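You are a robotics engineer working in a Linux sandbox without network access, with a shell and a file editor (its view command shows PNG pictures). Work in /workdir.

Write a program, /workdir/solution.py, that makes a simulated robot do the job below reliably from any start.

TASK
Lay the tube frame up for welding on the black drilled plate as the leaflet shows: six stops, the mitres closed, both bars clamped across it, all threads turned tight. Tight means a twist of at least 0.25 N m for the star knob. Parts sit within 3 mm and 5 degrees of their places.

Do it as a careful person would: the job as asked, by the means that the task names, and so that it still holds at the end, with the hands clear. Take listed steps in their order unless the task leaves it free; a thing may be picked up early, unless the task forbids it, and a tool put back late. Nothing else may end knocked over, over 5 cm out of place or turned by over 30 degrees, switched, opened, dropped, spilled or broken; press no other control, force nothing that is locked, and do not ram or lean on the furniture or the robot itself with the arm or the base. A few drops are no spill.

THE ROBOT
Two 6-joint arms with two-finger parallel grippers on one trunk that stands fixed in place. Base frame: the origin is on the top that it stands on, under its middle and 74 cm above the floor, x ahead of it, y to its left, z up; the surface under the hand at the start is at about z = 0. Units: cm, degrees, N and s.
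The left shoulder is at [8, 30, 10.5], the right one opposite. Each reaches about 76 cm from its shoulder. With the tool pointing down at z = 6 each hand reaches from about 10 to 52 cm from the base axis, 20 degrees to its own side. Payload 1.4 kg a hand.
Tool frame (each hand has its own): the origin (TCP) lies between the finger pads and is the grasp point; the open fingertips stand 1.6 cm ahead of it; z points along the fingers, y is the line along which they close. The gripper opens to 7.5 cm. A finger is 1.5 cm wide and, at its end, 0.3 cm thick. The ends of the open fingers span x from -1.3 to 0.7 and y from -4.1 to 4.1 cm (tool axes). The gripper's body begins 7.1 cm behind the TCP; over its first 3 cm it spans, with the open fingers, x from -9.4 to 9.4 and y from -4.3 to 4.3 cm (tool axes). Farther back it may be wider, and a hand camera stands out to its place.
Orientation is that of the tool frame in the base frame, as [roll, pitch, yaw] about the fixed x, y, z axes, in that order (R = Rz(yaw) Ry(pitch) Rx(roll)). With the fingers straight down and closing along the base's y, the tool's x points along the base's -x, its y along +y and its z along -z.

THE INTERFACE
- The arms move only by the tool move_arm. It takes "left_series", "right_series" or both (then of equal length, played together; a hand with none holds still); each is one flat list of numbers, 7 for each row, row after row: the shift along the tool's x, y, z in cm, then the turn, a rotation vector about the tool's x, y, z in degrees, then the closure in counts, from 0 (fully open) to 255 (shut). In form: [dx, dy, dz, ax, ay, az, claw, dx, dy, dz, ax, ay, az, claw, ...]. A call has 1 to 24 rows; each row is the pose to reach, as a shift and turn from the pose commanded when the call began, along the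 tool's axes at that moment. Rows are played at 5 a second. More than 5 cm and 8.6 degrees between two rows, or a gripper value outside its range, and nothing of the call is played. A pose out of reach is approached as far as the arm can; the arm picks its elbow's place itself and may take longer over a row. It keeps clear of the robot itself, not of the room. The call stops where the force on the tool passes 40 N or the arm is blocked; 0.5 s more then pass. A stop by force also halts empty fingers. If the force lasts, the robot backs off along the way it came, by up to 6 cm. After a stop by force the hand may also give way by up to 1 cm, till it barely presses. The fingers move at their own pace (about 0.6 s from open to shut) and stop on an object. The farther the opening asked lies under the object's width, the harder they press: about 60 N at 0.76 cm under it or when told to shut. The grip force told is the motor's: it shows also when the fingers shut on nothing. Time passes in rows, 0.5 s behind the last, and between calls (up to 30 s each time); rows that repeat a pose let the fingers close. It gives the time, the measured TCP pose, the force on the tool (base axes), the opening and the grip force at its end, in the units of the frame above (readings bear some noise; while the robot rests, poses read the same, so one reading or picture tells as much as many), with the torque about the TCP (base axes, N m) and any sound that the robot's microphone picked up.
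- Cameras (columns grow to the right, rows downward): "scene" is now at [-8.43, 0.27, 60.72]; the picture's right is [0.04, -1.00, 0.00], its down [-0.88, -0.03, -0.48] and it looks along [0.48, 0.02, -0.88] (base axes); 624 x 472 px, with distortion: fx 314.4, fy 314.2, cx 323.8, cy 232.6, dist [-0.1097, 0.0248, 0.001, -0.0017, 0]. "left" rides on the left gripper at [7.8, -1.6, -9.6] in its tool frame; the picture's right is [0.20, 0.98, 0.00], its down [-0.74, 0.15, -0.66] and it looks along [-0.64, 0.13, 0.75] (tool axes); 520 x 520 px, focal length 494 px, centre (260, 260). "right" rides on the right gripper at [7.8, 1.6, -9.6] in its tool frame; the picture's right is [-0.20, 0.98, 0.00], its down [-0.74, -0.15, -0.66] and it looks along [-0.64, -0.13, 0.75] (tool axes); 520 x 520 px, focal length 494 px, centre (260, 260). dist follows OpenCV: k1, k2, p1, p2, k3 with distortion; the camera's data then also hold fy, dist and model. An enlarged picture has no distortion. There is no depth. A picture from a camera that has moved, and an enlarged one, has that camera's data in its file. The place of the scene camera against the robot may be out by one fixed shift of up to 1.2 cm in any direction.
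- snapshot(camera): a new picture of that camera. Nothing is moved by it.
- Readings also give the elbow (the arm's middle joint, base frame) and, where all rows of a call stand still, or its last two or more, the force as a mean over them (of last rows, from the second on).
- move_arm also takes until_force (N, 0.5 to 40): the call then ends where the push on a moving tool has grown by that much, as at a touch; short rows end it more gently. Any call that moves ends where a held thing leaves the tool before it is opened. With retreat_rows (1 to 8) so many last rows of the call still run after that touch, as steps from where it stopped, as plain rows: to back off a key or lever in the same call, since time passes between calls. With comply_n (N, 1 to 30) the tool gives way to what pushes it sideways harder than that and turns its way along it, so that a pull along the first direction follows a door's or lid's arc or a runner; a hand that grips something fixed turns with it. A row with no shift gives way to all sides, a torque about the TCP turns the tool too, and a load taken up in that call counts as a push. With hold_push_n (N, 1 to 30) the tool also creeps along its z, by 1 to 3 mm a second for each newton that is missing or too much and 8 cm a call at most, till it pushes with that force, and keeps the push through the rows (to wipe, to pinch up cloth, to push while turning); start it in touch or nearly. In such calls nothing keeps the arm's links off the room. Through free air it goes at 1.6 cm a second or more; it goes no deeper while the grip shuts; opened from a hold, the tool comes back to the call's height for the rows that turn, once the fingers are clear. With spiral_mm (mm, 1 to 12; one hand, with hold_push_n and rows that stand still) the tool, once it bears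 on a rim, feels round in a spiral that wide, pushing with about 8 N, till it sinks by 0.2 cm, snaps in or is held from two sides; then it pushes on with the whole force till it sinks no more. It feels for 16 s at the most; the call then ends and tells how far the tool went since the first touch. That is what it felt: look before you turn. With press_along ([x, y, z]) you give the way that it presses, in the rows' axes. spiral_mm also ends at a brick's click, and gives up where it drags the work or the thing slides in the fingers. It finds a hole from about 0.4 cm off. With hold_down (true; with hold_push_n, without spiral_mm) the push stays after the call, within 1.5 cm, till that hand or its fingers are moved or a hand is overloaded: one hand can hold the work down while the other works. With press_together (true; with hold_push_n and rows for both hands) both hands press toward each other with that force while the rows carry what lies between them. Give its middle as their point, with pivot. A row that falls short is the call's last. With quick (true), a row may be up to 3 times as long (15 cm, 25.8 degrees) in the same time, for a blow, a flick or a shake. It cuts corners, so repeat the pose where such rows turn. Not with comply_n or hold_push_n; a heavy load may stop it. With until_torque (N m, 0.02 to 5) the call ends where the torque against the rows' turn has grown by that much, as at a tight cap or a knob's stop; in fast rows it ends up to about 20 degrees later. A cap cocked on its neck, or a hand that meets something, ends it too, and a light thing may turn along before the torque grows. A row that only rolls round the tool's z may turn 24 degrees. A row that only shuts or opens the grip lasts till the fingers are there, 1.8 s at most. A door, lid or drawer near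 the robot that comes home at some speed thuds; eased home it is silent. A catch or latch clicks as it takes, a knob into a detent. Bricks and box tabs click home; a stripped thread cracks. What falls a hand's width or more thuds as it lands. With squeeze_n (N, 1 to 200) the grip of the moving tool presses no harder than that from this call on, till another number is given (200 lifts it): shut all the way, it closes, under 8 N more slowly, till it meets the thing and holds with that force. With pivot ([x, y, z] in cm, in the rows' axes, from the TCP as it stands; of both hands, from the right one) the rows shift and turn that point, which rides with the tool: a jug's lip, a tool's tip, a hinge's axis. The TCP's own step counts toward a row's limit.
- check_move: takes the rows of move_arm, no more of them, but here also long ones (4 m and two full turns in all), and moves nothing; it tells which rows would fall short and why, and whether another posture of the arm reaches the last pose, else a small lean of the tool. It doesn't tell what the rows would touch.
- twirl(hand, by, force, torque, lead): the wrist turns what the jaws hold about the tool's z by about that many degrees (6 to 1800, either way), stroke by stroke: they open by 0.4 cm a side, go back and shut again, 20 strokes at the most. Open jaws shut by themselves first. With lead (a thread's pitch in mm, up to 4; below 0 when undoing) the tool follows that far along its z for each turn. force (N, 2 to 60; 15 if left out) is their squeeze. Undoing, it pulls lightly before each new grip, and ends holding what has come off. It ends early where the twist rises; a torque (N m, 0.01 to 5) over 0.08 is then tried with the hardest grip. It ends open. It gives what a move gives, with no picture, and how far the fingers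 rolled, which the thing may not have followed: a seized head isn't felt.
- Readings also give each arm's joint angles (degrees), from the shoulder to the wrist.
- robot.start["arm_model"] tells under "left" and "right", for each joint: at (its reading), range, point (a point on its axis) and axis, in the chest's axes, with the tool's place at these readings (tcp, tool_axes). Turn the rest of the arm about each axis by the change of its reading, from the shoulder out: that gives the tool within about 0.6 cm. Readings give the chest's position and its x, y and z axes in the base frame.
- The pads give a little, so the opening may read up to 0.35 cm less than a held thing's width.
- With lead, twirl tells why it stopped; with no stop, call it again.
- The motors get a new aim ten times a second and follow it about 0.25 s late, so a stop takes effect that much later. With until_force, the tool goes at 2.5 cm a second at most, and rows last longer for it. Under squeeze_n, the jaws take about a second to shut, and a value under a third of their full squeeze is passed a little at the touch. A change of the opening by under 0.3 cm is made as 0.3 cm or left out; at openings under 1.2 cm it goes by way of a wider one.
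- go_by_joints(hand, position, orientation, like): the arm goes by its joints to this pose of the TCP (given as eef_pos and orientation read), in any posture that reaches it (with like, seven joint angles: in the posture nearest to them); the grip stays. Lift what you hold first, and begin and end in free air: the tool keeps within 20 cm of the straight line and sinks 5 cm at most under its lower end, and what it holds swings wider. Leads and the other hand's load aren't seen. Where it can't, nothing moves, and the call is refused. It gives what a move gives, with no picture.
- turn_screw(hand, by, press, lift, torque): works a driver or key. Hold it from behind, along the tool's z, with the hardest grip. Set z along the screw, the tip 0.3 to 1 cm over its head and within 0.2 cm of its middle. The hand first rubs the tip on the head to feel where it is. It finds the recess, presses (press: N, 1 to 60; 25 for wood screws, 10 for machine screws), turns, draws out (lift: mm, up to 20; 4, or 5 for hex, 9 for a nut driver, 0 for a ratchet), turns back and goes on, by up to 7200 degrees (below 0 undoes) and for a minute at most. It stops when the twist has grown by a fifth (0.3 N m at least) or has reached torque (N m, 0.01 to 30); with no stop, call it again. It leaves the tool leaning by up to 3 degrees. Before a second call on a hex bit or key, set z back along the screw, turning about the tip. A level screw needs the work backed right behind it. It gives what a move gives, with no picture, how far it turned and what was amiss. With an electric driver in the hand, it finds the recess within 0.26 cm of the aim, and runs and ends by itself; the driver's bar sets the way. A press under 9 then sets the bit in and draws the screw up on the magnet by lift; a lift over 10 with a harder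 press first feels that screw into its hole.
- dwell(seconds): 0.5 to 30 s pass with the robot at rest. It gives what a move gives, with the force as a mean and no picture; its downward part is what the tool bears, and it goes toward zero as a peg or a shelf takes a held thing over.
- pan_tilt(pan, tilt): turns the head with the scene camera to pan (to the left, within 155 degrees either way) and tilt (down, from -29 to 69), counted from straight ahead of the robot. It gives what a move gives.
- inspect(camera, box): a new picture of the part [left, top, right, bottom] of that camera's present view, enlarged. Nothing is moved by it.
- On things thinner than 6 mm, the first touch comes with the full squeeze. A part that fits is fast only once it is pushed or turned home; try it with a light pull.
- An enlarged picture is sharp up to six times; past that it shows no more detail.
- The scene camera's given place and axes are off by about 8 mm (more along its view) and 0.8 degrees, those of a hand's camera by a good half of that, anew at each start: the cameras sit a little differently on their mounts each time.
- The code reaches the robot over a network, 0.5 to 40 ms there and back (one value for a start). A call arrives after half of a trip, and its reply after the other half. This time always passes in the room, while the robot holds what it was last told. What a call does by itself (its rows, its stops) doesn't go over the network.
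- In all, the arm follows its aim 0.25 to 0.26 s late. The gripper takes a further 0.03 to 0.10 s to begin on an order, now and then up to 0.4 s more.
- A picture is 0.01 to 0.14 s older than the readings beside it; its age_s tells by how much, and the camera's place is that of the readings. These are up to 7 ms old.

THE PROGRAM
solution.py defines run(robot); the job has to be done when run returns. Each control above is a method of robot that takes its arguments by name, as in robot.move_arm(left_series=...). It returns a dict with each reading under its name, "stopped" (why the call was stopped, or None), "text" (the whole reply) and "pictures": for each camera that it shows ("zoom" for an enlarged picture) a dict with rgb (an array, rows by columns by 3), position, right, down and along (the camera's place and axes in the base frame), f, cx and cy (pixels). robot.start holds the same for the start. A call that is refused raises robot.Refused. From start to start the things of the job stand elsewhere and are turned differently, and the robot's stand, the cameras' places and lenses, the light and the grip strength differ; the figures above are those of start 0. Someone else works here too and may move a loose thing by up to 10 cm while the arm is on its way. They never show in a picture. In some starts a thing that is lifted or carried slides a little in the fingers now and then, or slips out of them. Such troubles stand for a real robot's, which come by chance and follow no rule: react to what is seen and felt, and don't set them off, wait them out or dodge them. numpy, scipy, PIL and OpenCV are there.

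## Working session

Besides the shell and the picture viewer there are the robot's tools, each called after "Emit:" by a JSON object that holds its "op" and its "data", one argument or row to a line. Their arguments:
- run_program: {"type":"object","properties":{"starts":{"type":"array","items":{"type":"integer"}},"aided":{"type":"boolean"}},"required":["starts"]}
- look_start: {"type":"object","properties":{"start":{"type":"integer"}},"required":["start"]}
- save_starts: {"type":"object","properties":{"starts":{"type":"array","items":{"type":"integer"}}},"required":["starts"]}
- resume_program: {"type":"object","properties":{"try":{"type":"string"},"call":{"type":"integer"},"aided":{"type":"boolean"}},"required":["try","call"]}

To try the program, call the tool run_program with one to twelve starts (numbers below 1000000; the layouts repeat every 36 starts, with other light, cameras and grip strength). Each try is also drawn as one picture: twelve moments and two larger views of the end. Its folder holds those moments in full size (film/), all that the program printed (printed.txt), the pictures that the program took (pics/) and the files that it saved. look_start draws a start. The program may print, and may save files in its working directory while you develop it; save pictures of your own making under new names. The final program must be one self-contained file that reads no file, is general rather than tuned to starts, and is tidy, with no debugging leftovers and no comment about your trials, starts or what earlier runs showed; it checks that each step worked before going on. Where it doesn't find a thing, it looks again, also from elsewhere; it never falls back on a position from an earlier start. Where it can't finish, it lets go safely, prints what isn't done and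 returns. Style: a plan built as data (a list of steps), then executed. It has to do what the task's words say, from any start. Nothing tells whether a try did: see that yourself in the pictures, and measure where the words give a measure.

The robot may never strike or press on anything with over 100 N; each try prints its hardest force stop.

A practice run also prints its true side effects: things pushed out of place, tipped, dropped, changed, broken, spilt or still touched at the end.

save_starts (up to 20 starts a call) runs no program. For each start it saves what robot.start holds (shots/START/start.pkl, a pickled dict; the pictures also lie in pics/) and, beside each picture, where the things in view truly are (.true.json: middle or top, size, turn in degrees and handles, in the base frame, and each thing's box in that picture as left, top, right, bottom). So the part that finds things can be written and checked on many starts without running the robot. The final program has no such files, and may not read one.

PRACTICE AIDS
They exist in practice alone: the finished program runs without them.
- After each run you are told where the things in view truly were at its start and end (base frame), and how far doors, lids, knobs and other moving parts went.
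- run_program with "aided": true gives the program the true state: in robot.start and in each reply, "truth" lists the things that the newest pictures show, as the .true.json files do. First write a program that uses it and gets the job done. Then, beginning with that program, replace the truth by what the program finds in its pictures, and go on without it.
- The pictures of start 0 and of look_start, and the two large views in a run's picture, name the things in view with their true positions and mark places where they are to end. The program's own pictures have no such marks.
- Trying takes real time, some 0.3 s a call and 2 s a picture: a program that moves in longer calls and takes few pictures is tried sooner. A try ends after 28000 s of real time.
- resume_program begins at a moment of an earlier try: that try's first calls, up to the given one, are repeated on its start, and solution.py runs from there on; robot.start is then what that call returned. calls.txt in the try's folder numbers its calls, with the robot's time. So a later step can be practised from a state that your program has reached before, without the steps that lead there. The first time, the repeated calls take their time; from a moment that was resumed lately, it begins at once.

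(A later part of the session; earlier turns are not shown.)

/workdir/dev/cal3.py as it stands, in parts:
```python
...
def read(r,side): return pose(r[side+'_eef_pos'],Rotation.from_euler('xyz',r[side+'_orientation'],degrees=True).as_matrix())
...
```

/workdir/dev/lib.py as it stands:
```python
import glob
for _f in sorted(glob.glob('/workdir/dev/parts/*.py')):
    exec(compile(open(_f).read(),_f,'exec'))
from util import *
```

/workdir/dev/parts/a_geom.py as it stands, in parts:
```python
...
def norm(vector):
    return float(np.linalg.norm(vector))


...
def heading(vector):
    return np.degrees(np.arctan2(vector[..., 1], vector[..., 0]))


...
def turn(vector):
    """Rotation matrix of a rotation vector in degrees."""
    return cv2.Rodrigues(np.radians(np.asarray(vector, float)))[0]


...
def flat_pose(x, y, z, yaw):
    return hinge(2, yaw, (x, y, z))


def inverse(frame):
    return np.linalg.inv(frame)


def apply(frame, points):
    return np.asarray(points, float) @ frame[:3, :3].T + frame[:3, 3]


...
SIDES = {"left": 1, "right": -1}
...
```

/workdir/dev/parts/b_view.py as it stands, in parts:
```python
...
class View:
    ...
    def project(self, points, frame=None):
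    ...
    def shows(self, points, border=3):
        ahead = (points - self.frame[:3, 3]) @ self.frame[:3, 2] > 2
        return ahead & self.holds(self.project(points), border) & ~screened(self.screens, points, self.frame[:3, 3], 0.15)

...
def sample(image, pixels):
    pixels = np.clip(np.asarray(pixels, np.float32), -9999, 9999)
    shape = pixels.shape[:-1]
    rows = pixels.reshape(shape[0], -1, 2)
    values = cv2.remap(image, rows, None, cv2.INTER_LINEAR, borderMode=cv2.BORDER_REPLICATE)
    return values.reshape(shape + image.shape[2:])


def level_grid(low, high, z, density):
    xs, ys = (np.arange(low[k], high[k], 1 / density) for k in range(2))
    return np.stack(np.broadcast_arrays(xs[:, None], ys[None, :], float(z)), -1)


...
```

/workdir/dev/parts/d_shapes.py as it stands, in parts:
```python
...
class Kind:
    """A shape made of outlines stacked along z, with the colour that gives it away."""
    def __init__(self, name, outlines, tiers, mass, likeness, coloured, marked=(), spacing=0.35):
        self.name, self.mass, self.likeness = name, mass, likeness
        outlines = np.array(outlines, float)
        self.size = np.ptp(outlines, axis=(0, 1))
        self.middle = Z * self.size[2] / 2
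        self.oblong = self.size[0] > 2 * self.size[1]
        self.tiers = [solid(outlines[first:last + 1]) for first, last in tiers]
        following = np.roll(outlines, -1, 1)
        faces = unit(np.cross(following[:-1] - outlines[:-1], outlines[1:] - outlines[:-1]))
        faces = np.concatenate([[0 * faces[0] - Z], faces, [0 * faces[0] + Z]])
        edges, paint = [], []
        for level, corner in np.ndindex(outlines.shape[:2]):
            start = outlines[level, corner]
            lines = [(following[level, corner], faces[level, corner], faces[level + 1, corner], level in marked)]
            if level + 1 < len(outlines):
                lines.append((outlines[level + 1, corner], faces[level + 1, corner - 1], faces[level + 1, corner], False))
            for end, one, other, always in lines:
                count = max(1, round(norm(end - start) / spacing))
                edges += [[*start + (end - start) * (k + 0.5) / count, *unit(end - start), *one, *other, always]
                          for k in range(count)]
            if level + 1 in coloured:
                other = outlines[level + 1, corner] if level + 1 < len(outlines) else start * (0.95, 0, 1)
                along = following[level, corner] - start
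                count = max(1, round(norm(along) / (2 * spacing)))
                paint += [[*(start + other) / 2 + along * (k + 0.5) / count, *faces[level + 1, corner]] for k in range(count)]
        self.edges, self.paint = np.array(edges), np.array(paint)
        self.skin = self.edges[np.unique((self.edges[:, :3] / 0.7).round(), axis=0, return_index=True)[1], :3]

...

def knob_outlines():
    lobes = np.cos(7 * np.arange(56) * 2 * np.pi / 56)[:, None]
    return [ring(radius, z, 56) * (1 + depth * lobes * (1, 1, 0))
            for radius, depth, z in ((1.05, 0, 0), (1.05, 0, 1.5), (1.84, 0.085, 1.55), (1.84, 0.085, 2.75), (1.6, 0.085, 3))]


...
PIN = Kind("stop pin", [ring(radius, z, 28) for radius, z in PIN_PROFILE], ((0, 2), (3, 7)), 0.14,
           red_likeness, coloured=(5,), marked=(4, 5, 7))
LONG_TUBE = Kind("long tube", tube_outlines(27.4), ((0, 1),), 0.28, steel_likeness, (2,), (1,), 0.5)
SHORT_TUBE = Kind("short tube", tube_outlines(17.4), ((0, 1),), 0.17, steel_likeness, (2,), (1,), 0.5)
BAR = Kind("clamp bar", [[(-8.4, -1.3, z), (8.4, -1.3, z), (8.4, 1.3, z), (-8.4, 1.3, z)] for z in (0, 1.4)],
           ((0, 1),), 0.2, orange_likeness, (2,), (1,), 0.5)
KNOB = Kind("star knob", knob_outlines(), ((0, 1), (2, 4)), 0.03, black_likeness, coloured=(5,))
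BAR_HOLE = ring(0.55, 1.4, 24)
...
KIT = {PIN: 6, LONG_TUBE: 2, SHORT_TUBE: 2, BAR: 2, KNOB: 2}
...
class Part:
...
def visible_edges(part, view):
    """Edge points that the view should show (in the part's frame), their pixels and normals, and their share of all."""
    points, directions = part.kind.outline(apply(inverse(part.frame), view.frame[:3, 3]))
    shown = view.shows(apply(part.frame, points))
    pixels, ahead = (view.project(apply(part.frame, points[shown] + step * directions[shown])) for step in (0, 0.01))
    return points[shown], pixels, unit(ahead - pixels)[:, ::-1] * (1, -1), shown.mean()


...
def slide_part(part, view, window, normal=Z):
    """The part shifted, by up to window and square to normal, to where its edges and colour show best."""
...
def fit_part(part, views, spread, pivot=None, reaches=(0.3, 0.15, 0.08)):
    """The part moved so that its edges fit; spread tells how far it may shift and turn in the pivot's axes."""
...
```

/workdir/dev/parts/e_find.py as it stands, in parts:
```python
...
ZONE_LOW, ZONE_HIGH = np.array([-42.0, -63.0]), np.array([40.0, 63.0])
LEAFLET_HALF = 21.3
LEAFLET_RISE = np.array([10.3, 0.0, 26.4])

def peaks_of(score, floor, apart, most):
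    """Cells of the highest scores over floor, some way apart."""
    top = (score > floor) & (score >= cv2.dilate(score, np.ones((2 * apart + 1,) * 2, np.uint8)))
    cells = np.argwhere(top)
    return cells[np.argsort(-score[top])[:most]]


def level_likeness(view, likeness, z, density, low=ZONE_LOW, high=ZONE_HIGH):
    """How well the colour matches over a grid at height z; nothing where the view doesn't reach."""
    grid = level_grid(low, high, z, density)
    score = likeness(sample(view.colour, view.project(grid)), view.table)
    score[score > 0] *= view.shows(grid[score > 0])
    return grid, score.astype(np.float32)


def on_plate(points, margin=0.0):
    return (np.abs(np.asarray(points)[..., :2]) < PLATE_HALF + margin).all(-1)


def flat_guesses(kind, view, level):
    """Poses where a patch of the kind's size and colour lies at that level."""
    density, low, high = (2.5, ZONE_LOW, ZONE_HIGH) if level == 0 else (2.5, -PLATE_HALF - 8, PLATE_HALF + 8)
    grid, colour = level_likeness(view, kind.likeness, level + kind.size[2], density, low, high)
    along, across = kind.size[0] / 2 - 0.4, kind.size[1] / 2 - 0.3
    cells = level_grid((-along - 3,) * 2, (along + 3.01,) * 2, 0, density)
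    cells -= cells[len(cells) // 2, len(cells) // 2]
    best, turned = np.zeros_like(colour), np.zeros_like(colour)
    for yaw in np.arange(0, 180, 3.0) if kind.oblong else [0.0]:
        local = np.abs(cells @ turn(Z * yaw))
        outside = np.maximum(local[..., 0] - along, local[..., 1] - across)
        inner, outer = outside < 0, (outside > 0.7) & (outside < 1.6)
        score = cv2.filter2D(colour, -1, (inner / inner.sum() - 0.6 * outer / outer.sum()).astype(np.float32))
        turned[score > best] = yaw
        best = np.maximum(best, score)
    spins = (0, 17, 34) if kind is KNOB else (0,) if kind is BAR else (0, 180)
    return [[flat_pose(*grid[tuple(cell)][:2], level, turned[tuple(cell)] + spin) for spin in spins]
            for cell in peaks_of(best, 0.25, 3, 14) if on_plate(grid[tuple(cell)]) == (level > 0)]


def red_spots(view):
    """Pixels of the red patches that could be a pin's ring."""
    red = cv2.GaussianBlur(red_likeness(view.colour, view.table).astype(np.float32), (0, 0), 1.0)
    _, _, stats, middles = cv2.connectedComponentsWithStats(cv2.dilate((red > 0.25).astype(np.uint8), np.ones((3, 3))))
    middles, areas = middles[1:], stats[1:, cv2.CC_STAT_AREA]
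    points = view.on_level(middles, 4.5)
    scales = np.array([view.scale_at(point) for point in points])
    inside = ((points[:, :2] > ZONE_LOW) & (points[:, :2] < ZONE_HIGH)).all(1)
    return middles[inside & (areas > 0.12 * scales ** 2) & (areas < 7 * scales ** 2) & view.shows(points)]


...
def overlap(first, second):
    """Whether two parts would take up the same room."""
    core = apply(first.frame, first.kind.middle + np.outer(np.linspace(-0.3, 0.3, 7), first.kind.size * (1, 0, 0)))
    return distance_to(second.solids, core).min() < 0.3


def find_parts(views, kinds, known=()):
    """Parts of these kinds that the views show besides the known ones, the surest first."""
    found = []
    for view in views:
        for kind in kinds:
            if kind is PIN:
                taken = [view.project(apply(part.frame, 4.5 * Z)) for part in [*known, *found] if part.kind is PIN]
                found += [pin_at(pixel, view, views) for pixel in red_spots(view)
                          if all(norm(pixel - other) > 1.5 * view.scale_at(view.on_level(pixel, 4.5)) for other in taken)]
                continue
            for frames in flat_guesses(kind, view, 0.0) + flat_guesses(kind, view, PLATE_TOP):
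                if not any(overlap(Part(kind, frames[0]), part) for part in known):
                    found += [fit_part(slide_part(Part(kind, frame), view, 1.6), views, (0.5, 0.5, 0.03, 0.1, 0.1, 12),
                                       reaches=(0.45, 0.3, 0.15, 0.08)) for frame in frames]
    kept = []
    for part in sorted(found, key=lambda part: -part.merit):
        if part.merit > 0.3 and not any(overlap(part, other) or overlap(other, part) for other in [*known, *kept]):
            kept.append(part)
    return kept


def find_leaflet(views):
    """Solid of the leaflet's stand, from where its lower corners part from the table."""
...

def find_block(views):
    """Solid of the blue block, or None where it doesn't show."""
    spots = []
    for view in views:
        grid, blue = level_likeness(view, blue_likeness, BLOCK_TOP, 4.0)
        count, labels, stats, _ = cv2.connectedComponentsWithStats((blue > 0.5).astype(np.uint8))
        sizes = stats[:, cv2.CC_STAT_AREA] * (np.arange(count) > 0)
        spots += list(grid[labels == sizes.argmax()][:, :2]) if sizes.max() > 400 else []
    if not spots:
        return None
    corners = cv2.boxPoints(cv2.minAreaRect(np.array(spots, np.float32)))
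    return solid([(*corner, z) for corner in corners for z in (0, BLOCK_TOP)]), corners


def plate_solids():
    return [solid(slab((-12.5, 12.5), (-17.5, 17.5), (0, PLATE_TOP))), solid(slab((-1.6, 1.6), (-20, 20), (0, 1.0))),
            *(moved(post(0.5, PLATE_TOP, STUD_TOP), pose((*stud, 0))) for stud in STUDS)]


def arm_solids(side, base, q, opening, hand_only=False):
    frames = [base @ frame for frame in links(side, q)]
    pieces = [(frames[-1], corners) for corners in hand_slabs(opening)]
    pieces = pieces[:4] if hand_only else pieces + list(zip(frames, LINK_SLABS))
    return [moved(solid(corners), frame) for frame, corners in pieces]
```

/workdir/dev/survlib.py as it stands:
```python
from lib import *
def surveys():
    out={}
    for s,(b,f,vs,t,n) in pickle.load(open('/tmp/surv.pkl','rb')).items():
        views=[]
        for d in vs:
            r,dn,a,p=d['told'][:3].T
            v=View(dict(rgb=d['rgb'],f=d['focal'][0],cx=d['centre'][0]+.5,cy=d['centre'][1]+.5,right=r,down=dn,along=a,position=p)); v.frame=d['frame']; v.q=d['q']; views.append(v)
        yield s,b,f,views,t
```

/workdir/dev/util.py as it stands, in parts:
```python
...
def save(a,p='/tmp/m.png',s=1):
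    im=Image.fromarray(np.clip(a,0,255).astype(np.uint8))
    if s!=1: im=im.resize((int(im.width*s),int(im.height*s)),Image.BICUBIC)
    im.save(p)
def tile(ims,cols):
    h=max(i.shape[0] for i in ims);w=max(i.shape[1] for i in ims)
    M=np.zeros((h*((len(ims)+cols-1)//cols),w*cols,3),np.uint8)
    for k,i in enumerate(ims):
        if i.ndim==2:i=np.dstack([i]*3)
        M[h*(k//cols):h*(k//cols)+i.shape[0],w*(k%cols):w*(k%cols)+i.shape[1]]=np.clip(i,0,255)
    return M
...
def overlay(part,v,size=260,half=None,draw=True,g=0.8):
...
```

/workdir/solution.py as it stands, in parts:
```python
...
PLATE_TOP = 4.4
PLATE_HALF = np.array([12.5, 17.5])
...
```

View /tmp/m.png

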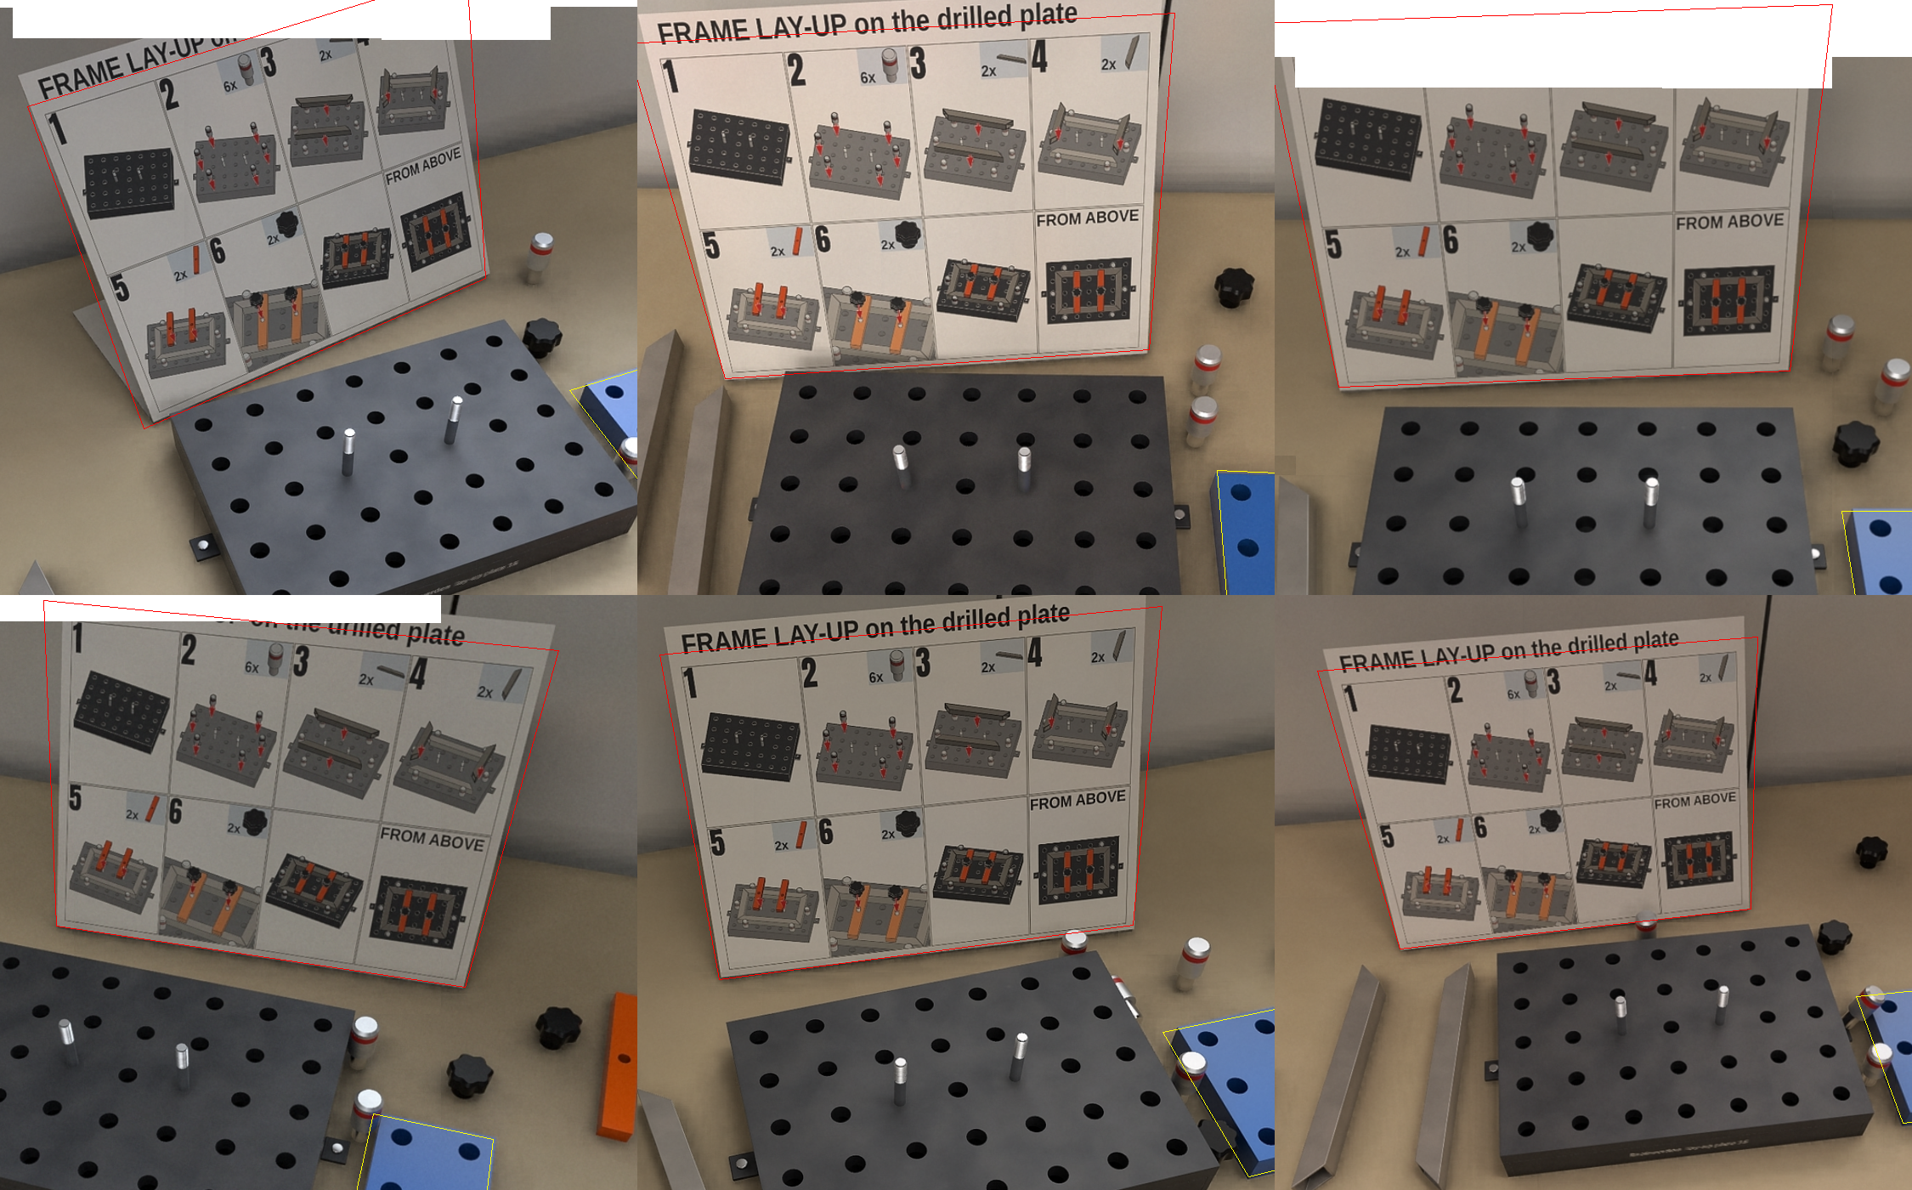

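```bash
cd /workdir/dev; python3 - <<'E'
s=open('parts/d_shapes.py').read()
s=s.replace('''def knob_outlines():''','''def box_outlines(length, width, height):
    return [[(x * length / 2, y * width / 2, z) for x, y in ((-1, -1), (1, -1), (1, 1), (-1, 1))] for z in (0, height)]


def knob_outlines():''')
s=s.replace('''BAR = Kind("clamp bar", [[(-8.4, -1.3, z), (8.4, -1.3, z), (8.4, 1.3, z), (-8.4, 1.3, z)] for z in (0, 1.4)],
           ((0, 1),), 0.2, orange_likeness, (2,), (1,), 0.5)
''','''BAR = Kind("clamp bar", box_outlines(16.8, 2.6, 1.4), ((0, 1),), 0.2, orange_likeness, (2,), (1,), 0.5)
BLOCK = Kind("blue block", box_outlines(14, 9, 3), ((0, 1),), 0, blue_likeness, (2,), (1,), 0.5)
''').replace("self.size[0] > 2 * self.size[1]","self.size[0] > 1.3 * self.size[1]")
open('parts/d_shapes.py','w').write(s)
s=open('parts/e_find.py').read()
s=s[:s.index("def find_block(")]+s[s.index("def plate_solids("):]
s=s.replace("LEAFLET_HALF = 21.3","LEAFLET_HALF = 21.1").replace("[10.3, 0.0, 26.4]","[13.6, 0.0, 26.4]")
s=s.replace("else (0,) if kind is BAR else (0, 180)","else (0, 180) if kind in (LONG_TUBE, SHORT_TUBE) else (0,)")
s=s.replace("level_grid((-along - 3,) * 2, (along + 3.01,) * 2, 0, density)","level_grid((-along - across - 2,) * 2, (along + across + 2,) * 2, 0, density)")
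open('parts/e_find.py','w').write(s)
E
sed -i '/^BLOCK_TOP/d' parts/c_plate.py
cat > /tmp/t1.py <<'E'
import sys,time; sys.path.insert(0,'/workdir/dev')
from survlib import *
import lib
ims=[];bad=[]
K={'stop pin':PIN,'star knob':KNOB,'long mitred tube':LONG_TUBE,'short mitred tube':SHORT_TUBE,'orange clamp bar':BAR}
for s,base,fix,views,truth in surveys():
    t0=time.time()
    lf,(sc,F)=find_leaflet(views)
    for v in views: v.screens=[lf]+plate_solids()+[x for side in SIDES for x in arm_solids(side,base,v.q[side],7.5)]
    b=find_parts(views,[BLOCK]); print(s,'block',[(p.frame[:2,3],heading(p.frame[:,0]).round(1),round(p.merit,2)) for p in b])
    ims.append(overlay(b[0],views[0],300))
    for v in views: v.screens+=b[0].solids
    found=find_parts(views,list(KIT),b); print('time',time.time()-t0)
    T=[t for t in truth if t['name'] in K]; line=''
    for p in found:
        d=[norm(apply(base,t['centre'])-p.middle) if K[t['name']] is p.kind else 99 for t in T]
        ok=min(d+[99])<2.2
        if ok: t=T.pop(int(np.argmin(d)))
        line+=f"{p.kind.name[:7]}{'' if ok else ' FALSE'} {p.merit:.2f}"+(f" t{p.tilt:.0f}/{t['tilt']}" if ok and (p.tilt>2 or t['tilt']) else '')+', '
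        if not ok or p.merit<0.62: bad.append(overlay(p,max(views,key=lambda v:visible_edges(p,v)[3]),300))
    print(line,'MISSED',[(t['name'],t['centre']) for t in T])
save(tile((ims+bad)[:30],6))
E
python3 /tmp/t1.py
```

```text
13 block []Traceback (most recent call last):
  File "/tmp/t1.py", line 11, in <module>
    ims.append(overlay(b[0],views[0],300))
                       ~^^^
IndexError: list index out of range
```

View /tmp/m.png

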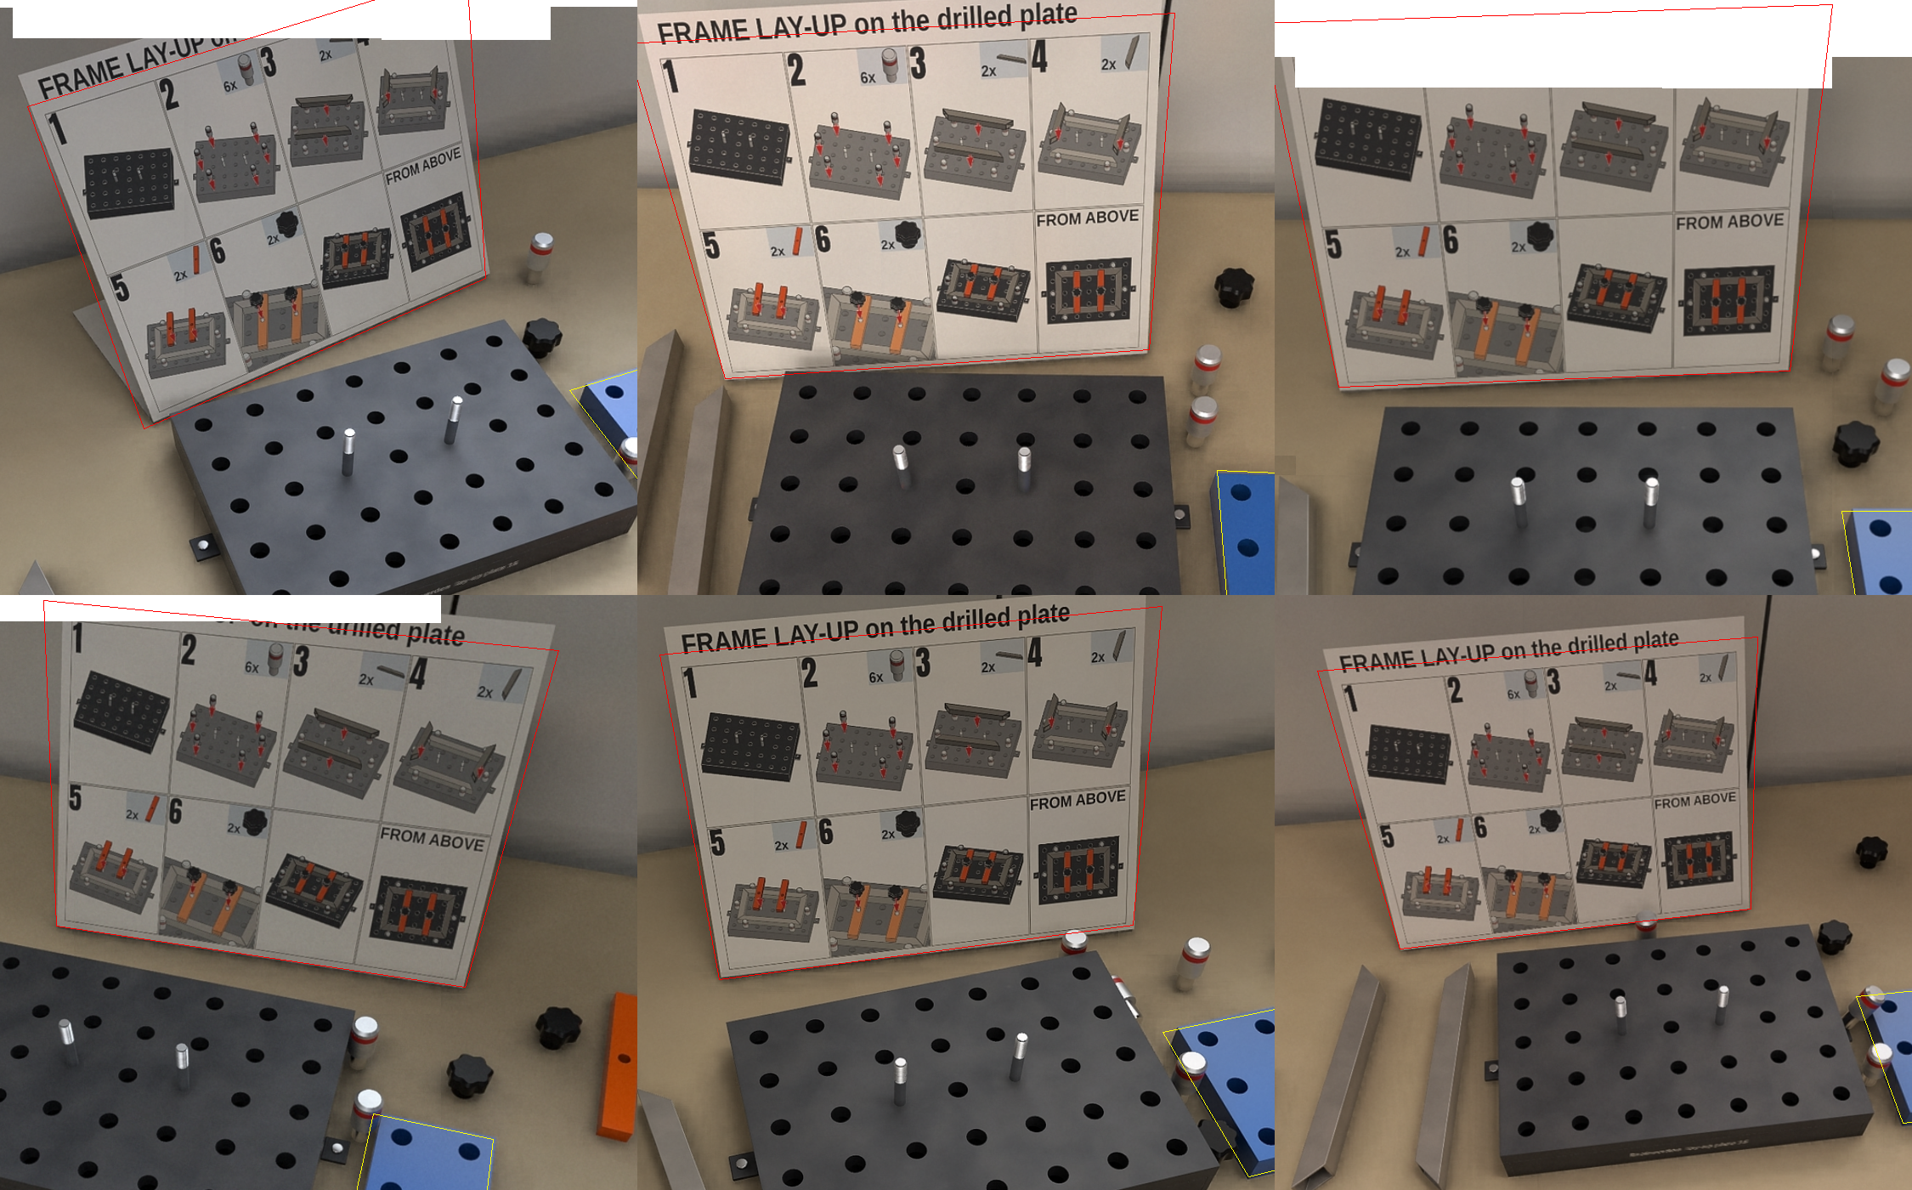

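```bash
cd /workdir/dev; cat > /tmp/t2.py <<'E'
import sys,time; sys.path.insert(0,'/workdir/dev')
from survlib import *
import lib
for s,base,fix,views,truth in surveys():
    v=views[0]
    if s not in (13,15,14,0): continue
    best=[]
    for L in (14,14.5,15,15.4,16,16.8):
      for W in (8,8.4,8.8,9.2):
        for H in (2.4,2.7,3,3.3,3.6):
            k=Kind('b',box_outlines(L,W,H),((0,1),),0,blue_likeness,(2,),(1,),.5)
            p=fit_part(slide_part(Part(k,flat_pose(-5,-26.5,0,0)),v,1.6),[v],(.5,.5,.01,.01,.01,3)); best.append((round(p.support,2),L,W,H,p.frame[:2,3].round(2).tolist(),round(p.colour,2)))
    print(s,sorted(best)[-3:])
E
python3 /tmp/t2.py
```

```text
13 [(np.float64(0.71), 15, 9.2, 2.7, [-4.51, -26.28], np.float32(0.87)), (np.float64(0.72), 15, 8, 2.7, [-4.51, -25.68], np.float32(0.91)), (np.float64(0.75), 15, 8.4, 2.7, [-4.51, -25.88], np.float32(0.89))]
0 [(np.float64(0.79), 15, 9.2, 2.7, [-4.53, -26.29], np.float32(0.92)), (np.float64(0.81), 15, 8, 2.7, [-4.53, -25.69], np.float32(0.96)), (np.float64(0.83), 15, 8.4, 2.7, [-4.53, -25.89], np.float32(0.93))]
14 [(np.float64(0.77), 15, 8.8, 2.7, [-4.51, -26.09], np.float32(0.86)), (np.float64(0.79), 15, 8, 2.7, [-4.51, -25.69], np.float32(0.89)), (np.float64(0.79), 15, 8.4, 2.7, [-4.51, -25.89], np.float32(0.87))]
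15 [(np.float64(0.66), 15, 9.2, 2.7, [-4.5, -26.32], np.float32(0.92)), (np.float64(0.71), 15, 8, 2.7, [-4.5, -25.7], np.float32(0.95)), (np.float64(0.74), 15, 8.4, 2.7, [-4.5, -25.91], np.float32(0.93))]
```

```bash
cd /workdir/dev; sed -i 's/box_outlines(14, 9, 3)/box_outlines(15, 9.4, 2.7)/' parts/d_shapes.py; sed -i 's/    ims.append(overlay(b\[0\],views\[0\],300))//' /tmp/t1.py; python3 /tmp/t1.py
```

```text
13 block [(array([ -4.519, -26.379]), np.float64(-0.0), np.float64(0.74))]
time 14.999969005584717
long tu 0.91, short t 0.90, stop pi 0.85, short t 0.83, stop pi 0.80, long tu 0.79, stop pi 0.77, star kn 0.76, stop pi 0.69, star kn FALSE 0.45, star kn FALSE 0.45, star kn FALSE 0.41, star kn FALSE 0.40, star kn FALSE 0.38, short t FALSE 0.36, star kn FALSE 0.36, star kn FALSE 0.36, star kn FALSE 0.35, star kn FALSE 0.34, star kn FALSE 0.31, short t FALSE 0.31, short t FALSE 0.31,  MISSED [('stop pin', [11.4, -58.3, 2.7]), ('orange clamp bar', [13.4, -44.8, 0.7]), ('orange clamp bar', [18.1, -83.1, 0.7]), ('star knob', [45.6, -50.7, 1.5]), ('stop pin', [16.8, -58.5, 2.7])]
0 block [(array([ -4.524, -26.394]), np.float64(-0.0), np.float64(0.78))]
time 13.322168111801147
long tu 0.92, short t 0.84, stop pi 0.84, short t 0.82, stop pi 0.78, stop pi 0.78, stop pi 0.78, star kn 0.77, stop pi 0.77, stop pi 0.77, long tu 0.76, star kn 0.74, star kn FALSE 0.40, clamp b 0.39, star kn FALSE 0.38, star kn FALSE 0.35, short t FALSE 0.34, star kn FALSE 0.33, long tu FALSE 0.32, star kn FALSE 0.32, star kn FALSE 0.32, short t FALSE 0.32, star kn FALSE 0.31, long tu FALSE 0.31, short t FALSE 0.31,  MISSED [('orange clamp bar', [20.6, -36.7, 0.7])]
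14 block [(array([ -4.508, -26.384]), np.float64(180.0), np.float64(0.77))]
time 15.701749324798584
clamp b 0.97, clamp b 0.97, short t 0.88, long tu 0.85, short t 0.80, stop pi 0.80, stop pi 0.77, stop pi 0.77, stop pi 0.76, star kn 0.75, star kn 0.74, stop pi 0.74, stop pi 0.65 t22/27, short t FALSE 0.59, star kn FALSE 0.30,  MISSED [('long mitred tube', [27.8, 23.7, 1.3])]
15 block [(array([ -4.536, -26.489]), np.float64(0.2), np.float64(0.61))]
time 17.54160499572754
long tu 0.91, clamp b 0.84, stop pi 0.82, star kn 0.81, short t 0.81, short t FALSE 0.81, clamp b 0.80, stop pi 0.79, stop pi 0.79, stop pi 0.78, stop pi 0.78, stop pi 0.75, star kn 0.73, short t 0.71, star kn FALSE 0.40, star kn FALSE 0.40, star kn FALSE 0.37, star kn FALSE 0.36, star kn FALSE 0.34, star kn FALSE 0.34, star kn FALSE 0.33, star kn FALSE 0.33, long tu FALSE 0.32, star kn FALSE 0.32, star kn FALSE 0.31, star kn FALSE 0.31,  MISSED [('long mitred tube', [15.5, 45.1, 1.3])]
17 block [(array([ -4.511, -26.391]), np.float64(179.9), np.float64(0.69))]
time 17.813309907913208
star kn FALSE 0.93, stop pi FALSE 0.87, short t FALSE 0.85, long tu FALSE 0.84, long tu FALSE 0.83, stop pi FALSE 0.80, stop pi FALSE 0.78, stop pi FALSE 0.77, clamp b FALSE 0.76, stop pi FALSE 0.75, short t FALSE 0.74, clamp b FALSE 0.74, stop pi 0.51 t90/90, star kn FALSE 0.41, star kn FALSE 0.36, long tu FALSE 0.31, star kn FALSE 0.31, long tu FALSE 0.31,  MISSED [('stop pin', [15.4, -8.7, 2.7]), ('stop pin', [18.3, -21.5, 2.7]), ('stop pin', [31.7, -38.7, 2.7]), ('stop pin', [48.3, -34.8, 2.7]), ('stop pin', [44.4, -45.4, 2.7]), ('long mitred tube', [30.0, 3.9, 1.3]), ('long mitred tube', [37.2, 11.9, 1.3]), ('short mitred tube', [35.1, 18.8, 1.3]), ('short mitred tube', [42.0, 30.5, 1.3]), ('orange clamp bar', [5.4, -44.5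, 0.7]), ('orange clamp bar', [11.8, -60.9, 0.7]), ('star knob', [25.6, -38.5, 1.5]), ('star knob', [44.4, -58.0, 1.5])]
9 block [(array([ -4.539, -26.439]), np.float64(-0.4), np.float64(0.63))]
time 16.278520107269287
short t 0.98, long tu 0.93, star kn 0.90, long tu 0.86, short t 0.84, stop pi 0.83 t23/24, stop pi 0.83, clamp b 0.82, stop pi 0.80, stop pi 0.78, clamp b 0.64, stop pi 0.60, stop pi 0.57, long tu FALSE 0.39, short t FALSE 0.34,  MISSED [('star knob', [61.0, -38.8, 1.5])]
```

```bash
cd /workdir/dev; python3 - <<'E'
s=open('parts/e_find.py').read()
a=s.index("def level_likeness("); b=s.index("def on_plate(")
s=s[:a]+s[b:]
a=s.index("def flat_guesses("); b=s.index("def red_spots(")
s=s[:a]+'''def flat_guesses(kind, view, level):
    """Poses where a patch of the kind's size and colour lies at that level."""
    density = 2.5
    low, high = (ZONE_LOW, ZONE_HIGH) if level == 0 else (-PLATE_HALF - 8, PLATE_HALF + 8)
    grid = level_grid(low, high, level + kind.size[2], density)
    shown = view.shows(grid.reshape(-1, 3)).reshape(grid.shape[:2])
    colour = kind.likeness(sample(view.colour, view.project(grid)), view.table) * shown
    layers = np.dstack([colour, shown]).astype(np.float32)
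    along, across = kind.size[0] / 2 - 0.4, kind.size[1] / 2 - 0.3
    cells = level_grid((-along - across - 2,) * 2, (along + across + 2,) * 2, 0, density)
    cells -= cells[len(cells) // 2, len(cells) // 2]
    best, turned = np.zeros(shown.shape, np.float32), np.zeros(shown.shape)
    for yaw in np.arange(0, 180, 3.0) if kind.oblong else [0.0]:
        local = np.abs(cells @ turn(Z * yaw))
        outside = np.maximum(local[..., 0] - along, local[..., 1] - across)
        inner, outer = (cv2.filter2D(layers, -1, (zone / zone.sum()).astype(np.float32))
                        for zone in (outside < 0, (outside > 0.7) & (outside < 1.6)))
        score = inner[..., 0] / np.maximum(inner[..., 1], 0.6) - 0.7 * (outer[..., 0] + 0.1) / (outer[..., 1] + 0.1)
        turned[score > best] = yaw
        best = np.maximum(best, score)
    spins = (0, 17, 34) if kind is KNOB else (0, 180) if kind in (LONG_TUBE, SHORT_TUBE) else (0,)
    return [flat_pose(*grid[tuple(cell)][:2], level, turned[tuple(cell)] + spin)
            for cell in peaks_of(best, 0.2, 3, 12) if on_plate(grid[tuple(cell)]) == (level > 0) for spin in spins]


'''+s[b:]
s=s.replace('''            for frames in flat_guesses(kind, view, 0.0) + flat_guesses(kind, view, PLATE_TOP):
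                if not any(overlap(Part(kind, frames[0]), part) for part in known):
                    found += [fit_part(slide_part(Part(kind, frame), view, 1.6), views, (0.5, 0.5, 0.03, 0.1, 0.1, 12),
                                       reaches=(0.45, 0.3, 0.15, 0.08)) for frame in frames]
''','''            for frame in flat_guesses(kind, view, 0.0) + flat_guesses(kind, view, PLATE_TOP):
                if not any(overlap(Part(kind, frame), part) for part in known):
                    part = Part(kind, frame)
                    for window, reaches in ((1.6, (0.45, 0.3)), (2.4 * kind.oblong, (0.3, 0.15, 0.08))):
                        part = slide_part(part, view, window) if window else part
                        part = fit_part(part, views, (0.5, 0.5, 0.03, 0.1, 0.1, 12), reaches=reaches)
                    found.append(part)
''')
s=s.replace("part.merit > 0.3 and","part.merit > 0.42 and")
s+='''

def base_from(view):
    """The robot's base frame in the plate's, from a scene view whose camera has been fitted."""
    yaw = heading((view.frame @ inverse(view.told))[:, 0])
    return flat_pose(*(view.frame[:3, 3] - turn(Z * yaw) @ view.told[:3, 3])[:2], 0, yaw)
'''
open('parts/e_find.py','w').write(s)
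E
sed -i 's/^    t0=time.time()/    t0=time.time(); base=base_from(views[0]); print(inverse(base)[:2,3],heading(base[:,0]))/' /tmp/t1.py; sed -i 's/    print(line,/    for t in T: bad.append(overlay(Part(K[t["name"]],base@flat_pose(*t["centre"][:2],0,t["yaw"]+90*("bar" in t["name"]))),views[0],300))\n    print(line,/' /tmp/t1.py; python3 /tmp/t1.py
```

```text
[ 35.508 -29.151] -0.2256887617387882
13 block [(array([ -4.549, -26.374]), np.float64(-0.1), np.float64(0.75))]
time 25.004931688308716
long tu 0.91, short t 0.90, stop pi 0.85, short t 0.83, long tu 0.83, stop pi 0.80, star kn 0.79, stop pi 0.77, stop pi 0.69, star kn FALSE 0.61, star kn FALSE 0.57, star kn FALSE 0.54, star kn FALSE 0.49, star kn FALSE 0.46, star kn FALSE 0.44,  MISSED [('stop pin', [11.4, -58.3, 2.7]), ('orange clamp bar', [13.4, -44.8, 0.7]), ('orange clamp bar', [18.1, -83.1, 0.7]), ('star knob', [45.6, -50.7, 1.5]), ('stop pin', [16.8, -58.5, 2.7])]
[29.449  6.288] -0.39017032149624004
0 block [(array([ -4.54 , -26.389]), np.float64(-0.0), np.float64(0.78))]
time 25.513360261917114
long tu 0.91, short t 0.86, stop pi 0.84, short t 0.83, long tu 0.78, stop pi 0.78, stop pi 0.78, stop pi 0.78, stop pi 0.78, star kn 0.77, star kn 0.77, stop pi 0.77, clamp b 0.73,  MISSED [('orange clamp bar', [8.0, -14.3, 0.7])]
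[34.986  1.832] 0.046102445828783874
14 block [(array([ -4.532, -26.376]), np.float64(180.0), np.float64(0.77))]
time 28.126057386398315
clamp b 0.99, clamp b 0.97, short t 0.88, long tu 0.86, stop pi 0.80, short t 0.80, star kn 0.78, stop pi 0.77, stop pi 0.77, stop pi 0.76, star kn 0.76, stop pi 0.73, stop pi 0.65 t22/27, short t FALSE 0.64,  MISSED [('long mitred tube', [27.8, 23.7, 1.3])]
[33.726 21.694] -0.20758537440694189
15 block [(array([ -4.565, -26.488]), np.float64(0.2), np.float64(0.61))]
time 29.61426615715027
long tu 0.94, clamp b 0.85, stop pi 0.82, star kn 0.82, clamp b 0.81, short t 0.79, stop pi 0.79, stop pi 0.79, stop pi 0.78, stop pi 0.78, long tu 0.76, stop pi 0.75, short t 0.75, star kn 0.73, star kn FALSE 0.51, star kn FALSE 0.42,  MISSED []
[ 34.905 -19.982] 0.5921779663457836
17 block [(array([ -4.526, -26.39 ]), np.float64(179.9), np.float64(0.71))]
time 28.927063465118408
star kn 0.94, stop pi 0.87, short t 0.85, long tu 0.84, long tu 0.84, stop pi 0.80, stop pi 0.78, stop pi 0.77, clamp b 0.76, clamp b 0.75, stop pi 0.75, short t 0.74, stop pi 0.51 t90/90,  MISSED [('star knob', [25.6, -38.5, 1.5])]
[34.755 -8.157] -0.2541834866296925
9 block [(array([ -4.556, -26.448]), np.float64(-0.5), np.float64(0.61))]
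time 27.996193647384644
short t 0.98, long tu 0.94, star kn 0.89, long tu 0.86, short t 0.85, stop pi 0.83 t23/24, stop pi 0.83, clamp b 0.82, stop pi 0.80, stop pi 0.78, clamp b 0.64, stop pi 0.60, stop pi 0.57, long tu FALSE 0.44,  MISSED [('star knob', [61.0, -38.8, 1.5])]
```

View /tmp/m.png

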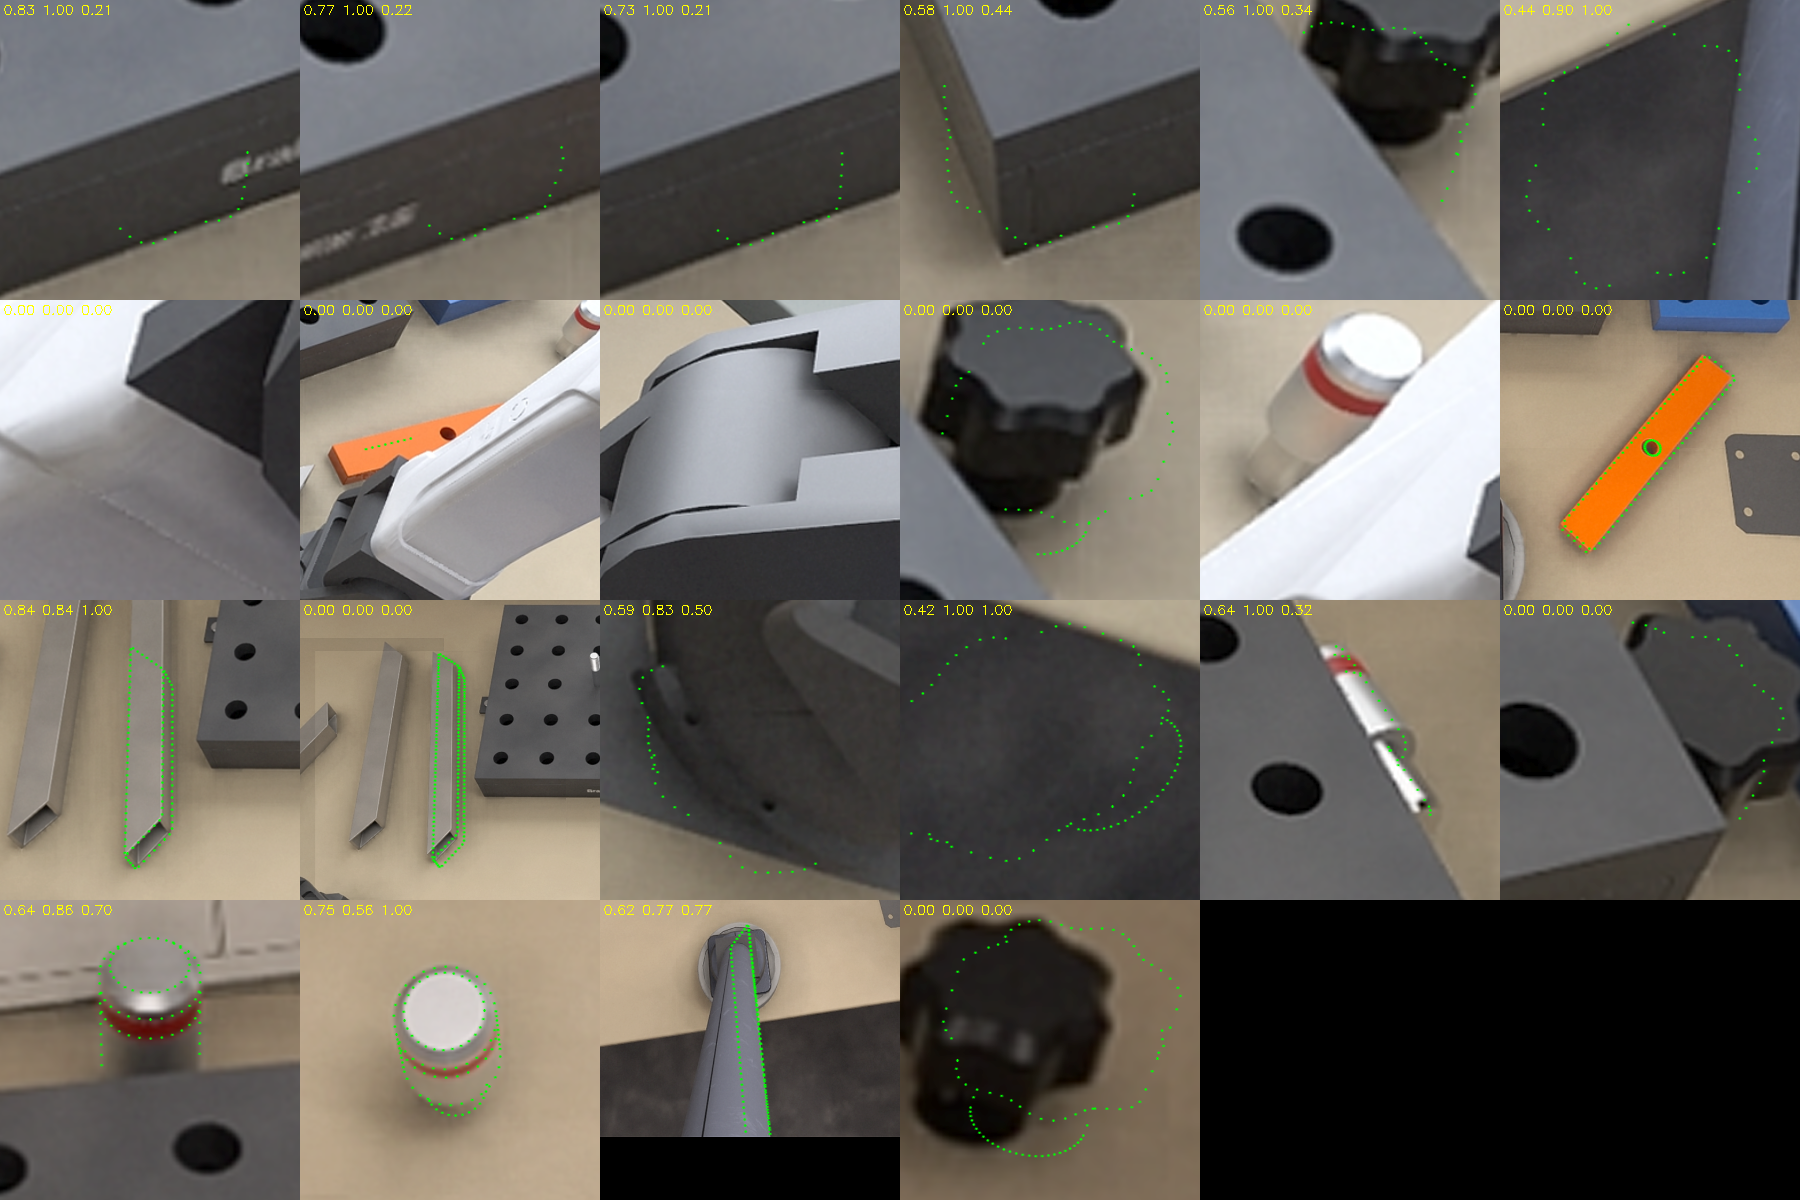

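```bash
cd /workdir/dev; cat > /tmp/t2.py <<'E'
import sys,time; sys.path.insert(0,'/workdir/dev')
from survlib import *
import lib
C={0:(BAR,(8.0,-14.3,0)),9:(KNOB,(61,-38.8,0)),14:(LONG_TUBE,(27.8,23.7,0)),13:(BAR,(18.1,-83.1,0))}
for s,base,fix,views,truth in surveys():
    if s not in C: continue
    base=base_from(views[0]); k,p=C[s]; p=apply(base,p)
    for v in views: v.screens=plate_solids()+[x for side in SIDES for x in arm_solids(side,base,v.q[side],7.5)]
    for v in views:
        print(s,p,v.table,sample(v.colour,v.project(np.array([p+Z*k.size[2]+(.7,.7,0)]))))
        for f in flat_guesses(k,v,0.):
            if norm(f[:3,3]-p)<7:
                a=slide_part(Part(k,f),v,1.6); b=fit_part(a,views,(0.5, 0.5, 0.03, 0.1, 0.1, 12),reaches=(.45,.3)); c=slide_part(b,v,2.4); d=fit_part(c,views,(0.5, 0.5, 0.03, 0.1, 0.1, 12))
                print('  ',[np.r_[x[:2,3]-p[:2],heading(x[:,0])].round(1) for x in (f,a.frame,b.frame,c.frame,d.frame)],np.round([d.support,d.colour,d.seen,d.ends],2))
E
python3 /tmp/t2.py
```

```text
13 [-17.62 -53.88   0.  ] [127.073 114.774  95.452] [[168.258 173.369 182.548]]
13 [-17.62 -53.88   0.  ] [119.584 107.987  89.705] [[32.915 31.21  30.028]]
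0 [-21.588 -20.442   0.   ] [175.213 153.083 121.138] [[244.967  93.649   1.054]]
   [array([ -0. ,   0.2, 138. ]), array([  0.1,   0.2, 138. ]), array([  0.1,   0.2, 138.2]), array([  0.1,   0.2, 138.2]), array([  0.1,   0.2, 137.9])] [0.65 0.96 1.   0.22]
0 [-21.588 -20.442   0.   ] [192.632 168.906 135.986] [[242.533  91.253   0.506]]
   [array([ -0. ,   0.2, 138. ]), array([  0.1,   0.2, 138. ]), array([  0.1,   0.2, 138.2]), array([  0.1,   0.2, 138.2]), array([  0.1,   0.2, 137.9])] [0.65 0.96 1.   0.22]
14 [-7.204 21.862  0.   ] [162.329 144.821 116.505] [[124.312 116.317 107.473]]
   [array([-0.4,  0.7,  9. ]), array([-1.4,  0.5,  9. ]), array([-1.5,  0.5,  9.4]), array([-1.2,  0.5,  9.4]), array([-1.2,  0.5,  9.4])] [0.74 0.87 1.   0.12]
   [array([  -0.4,    0.7, -171. ]), array([  -0.9,    0.6, -171. ]), array([  -1. ,    0.5, -170.6]), array([  -0.3,    0.7, -170.6]), array([  -0.1,    0.7, -170.6])] [0.8  0.9  1.   0.21]
14 [-7.204 21.862  0.   ] [184.874 165.76  136.162] [[112.646 105.687  97.455]]
   [array([-0.4,  0.7,  9. ]), array([-0. ,  0.7,  9. ]), array([-0.3,  0.7,  9.4]), array([-0.1,  0.7,  9.4]), array([-0.1,  0.7,  9.4])] [0.72 0.88 1.   0.11]
   [array([  -0.4,    0.7, -171. ]), array([  -0.9,    0.6, -171. ]), array([  -1. ,    0.5, -170.6]), array([  -0.5,    0.6, -170.6]), array([  -0.4,    0.7, -170.6])] [0.8  0.92 1.   0.23]
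9 [ 26.109 -30.759   0.   ] [161.36  139.233 111.036] [[18.614 15.637 14.677]]
9 [ 26.109 -30.759   0.   ] [172.421 149.682 120.321] [[17.666 15.436 14.377]]
```

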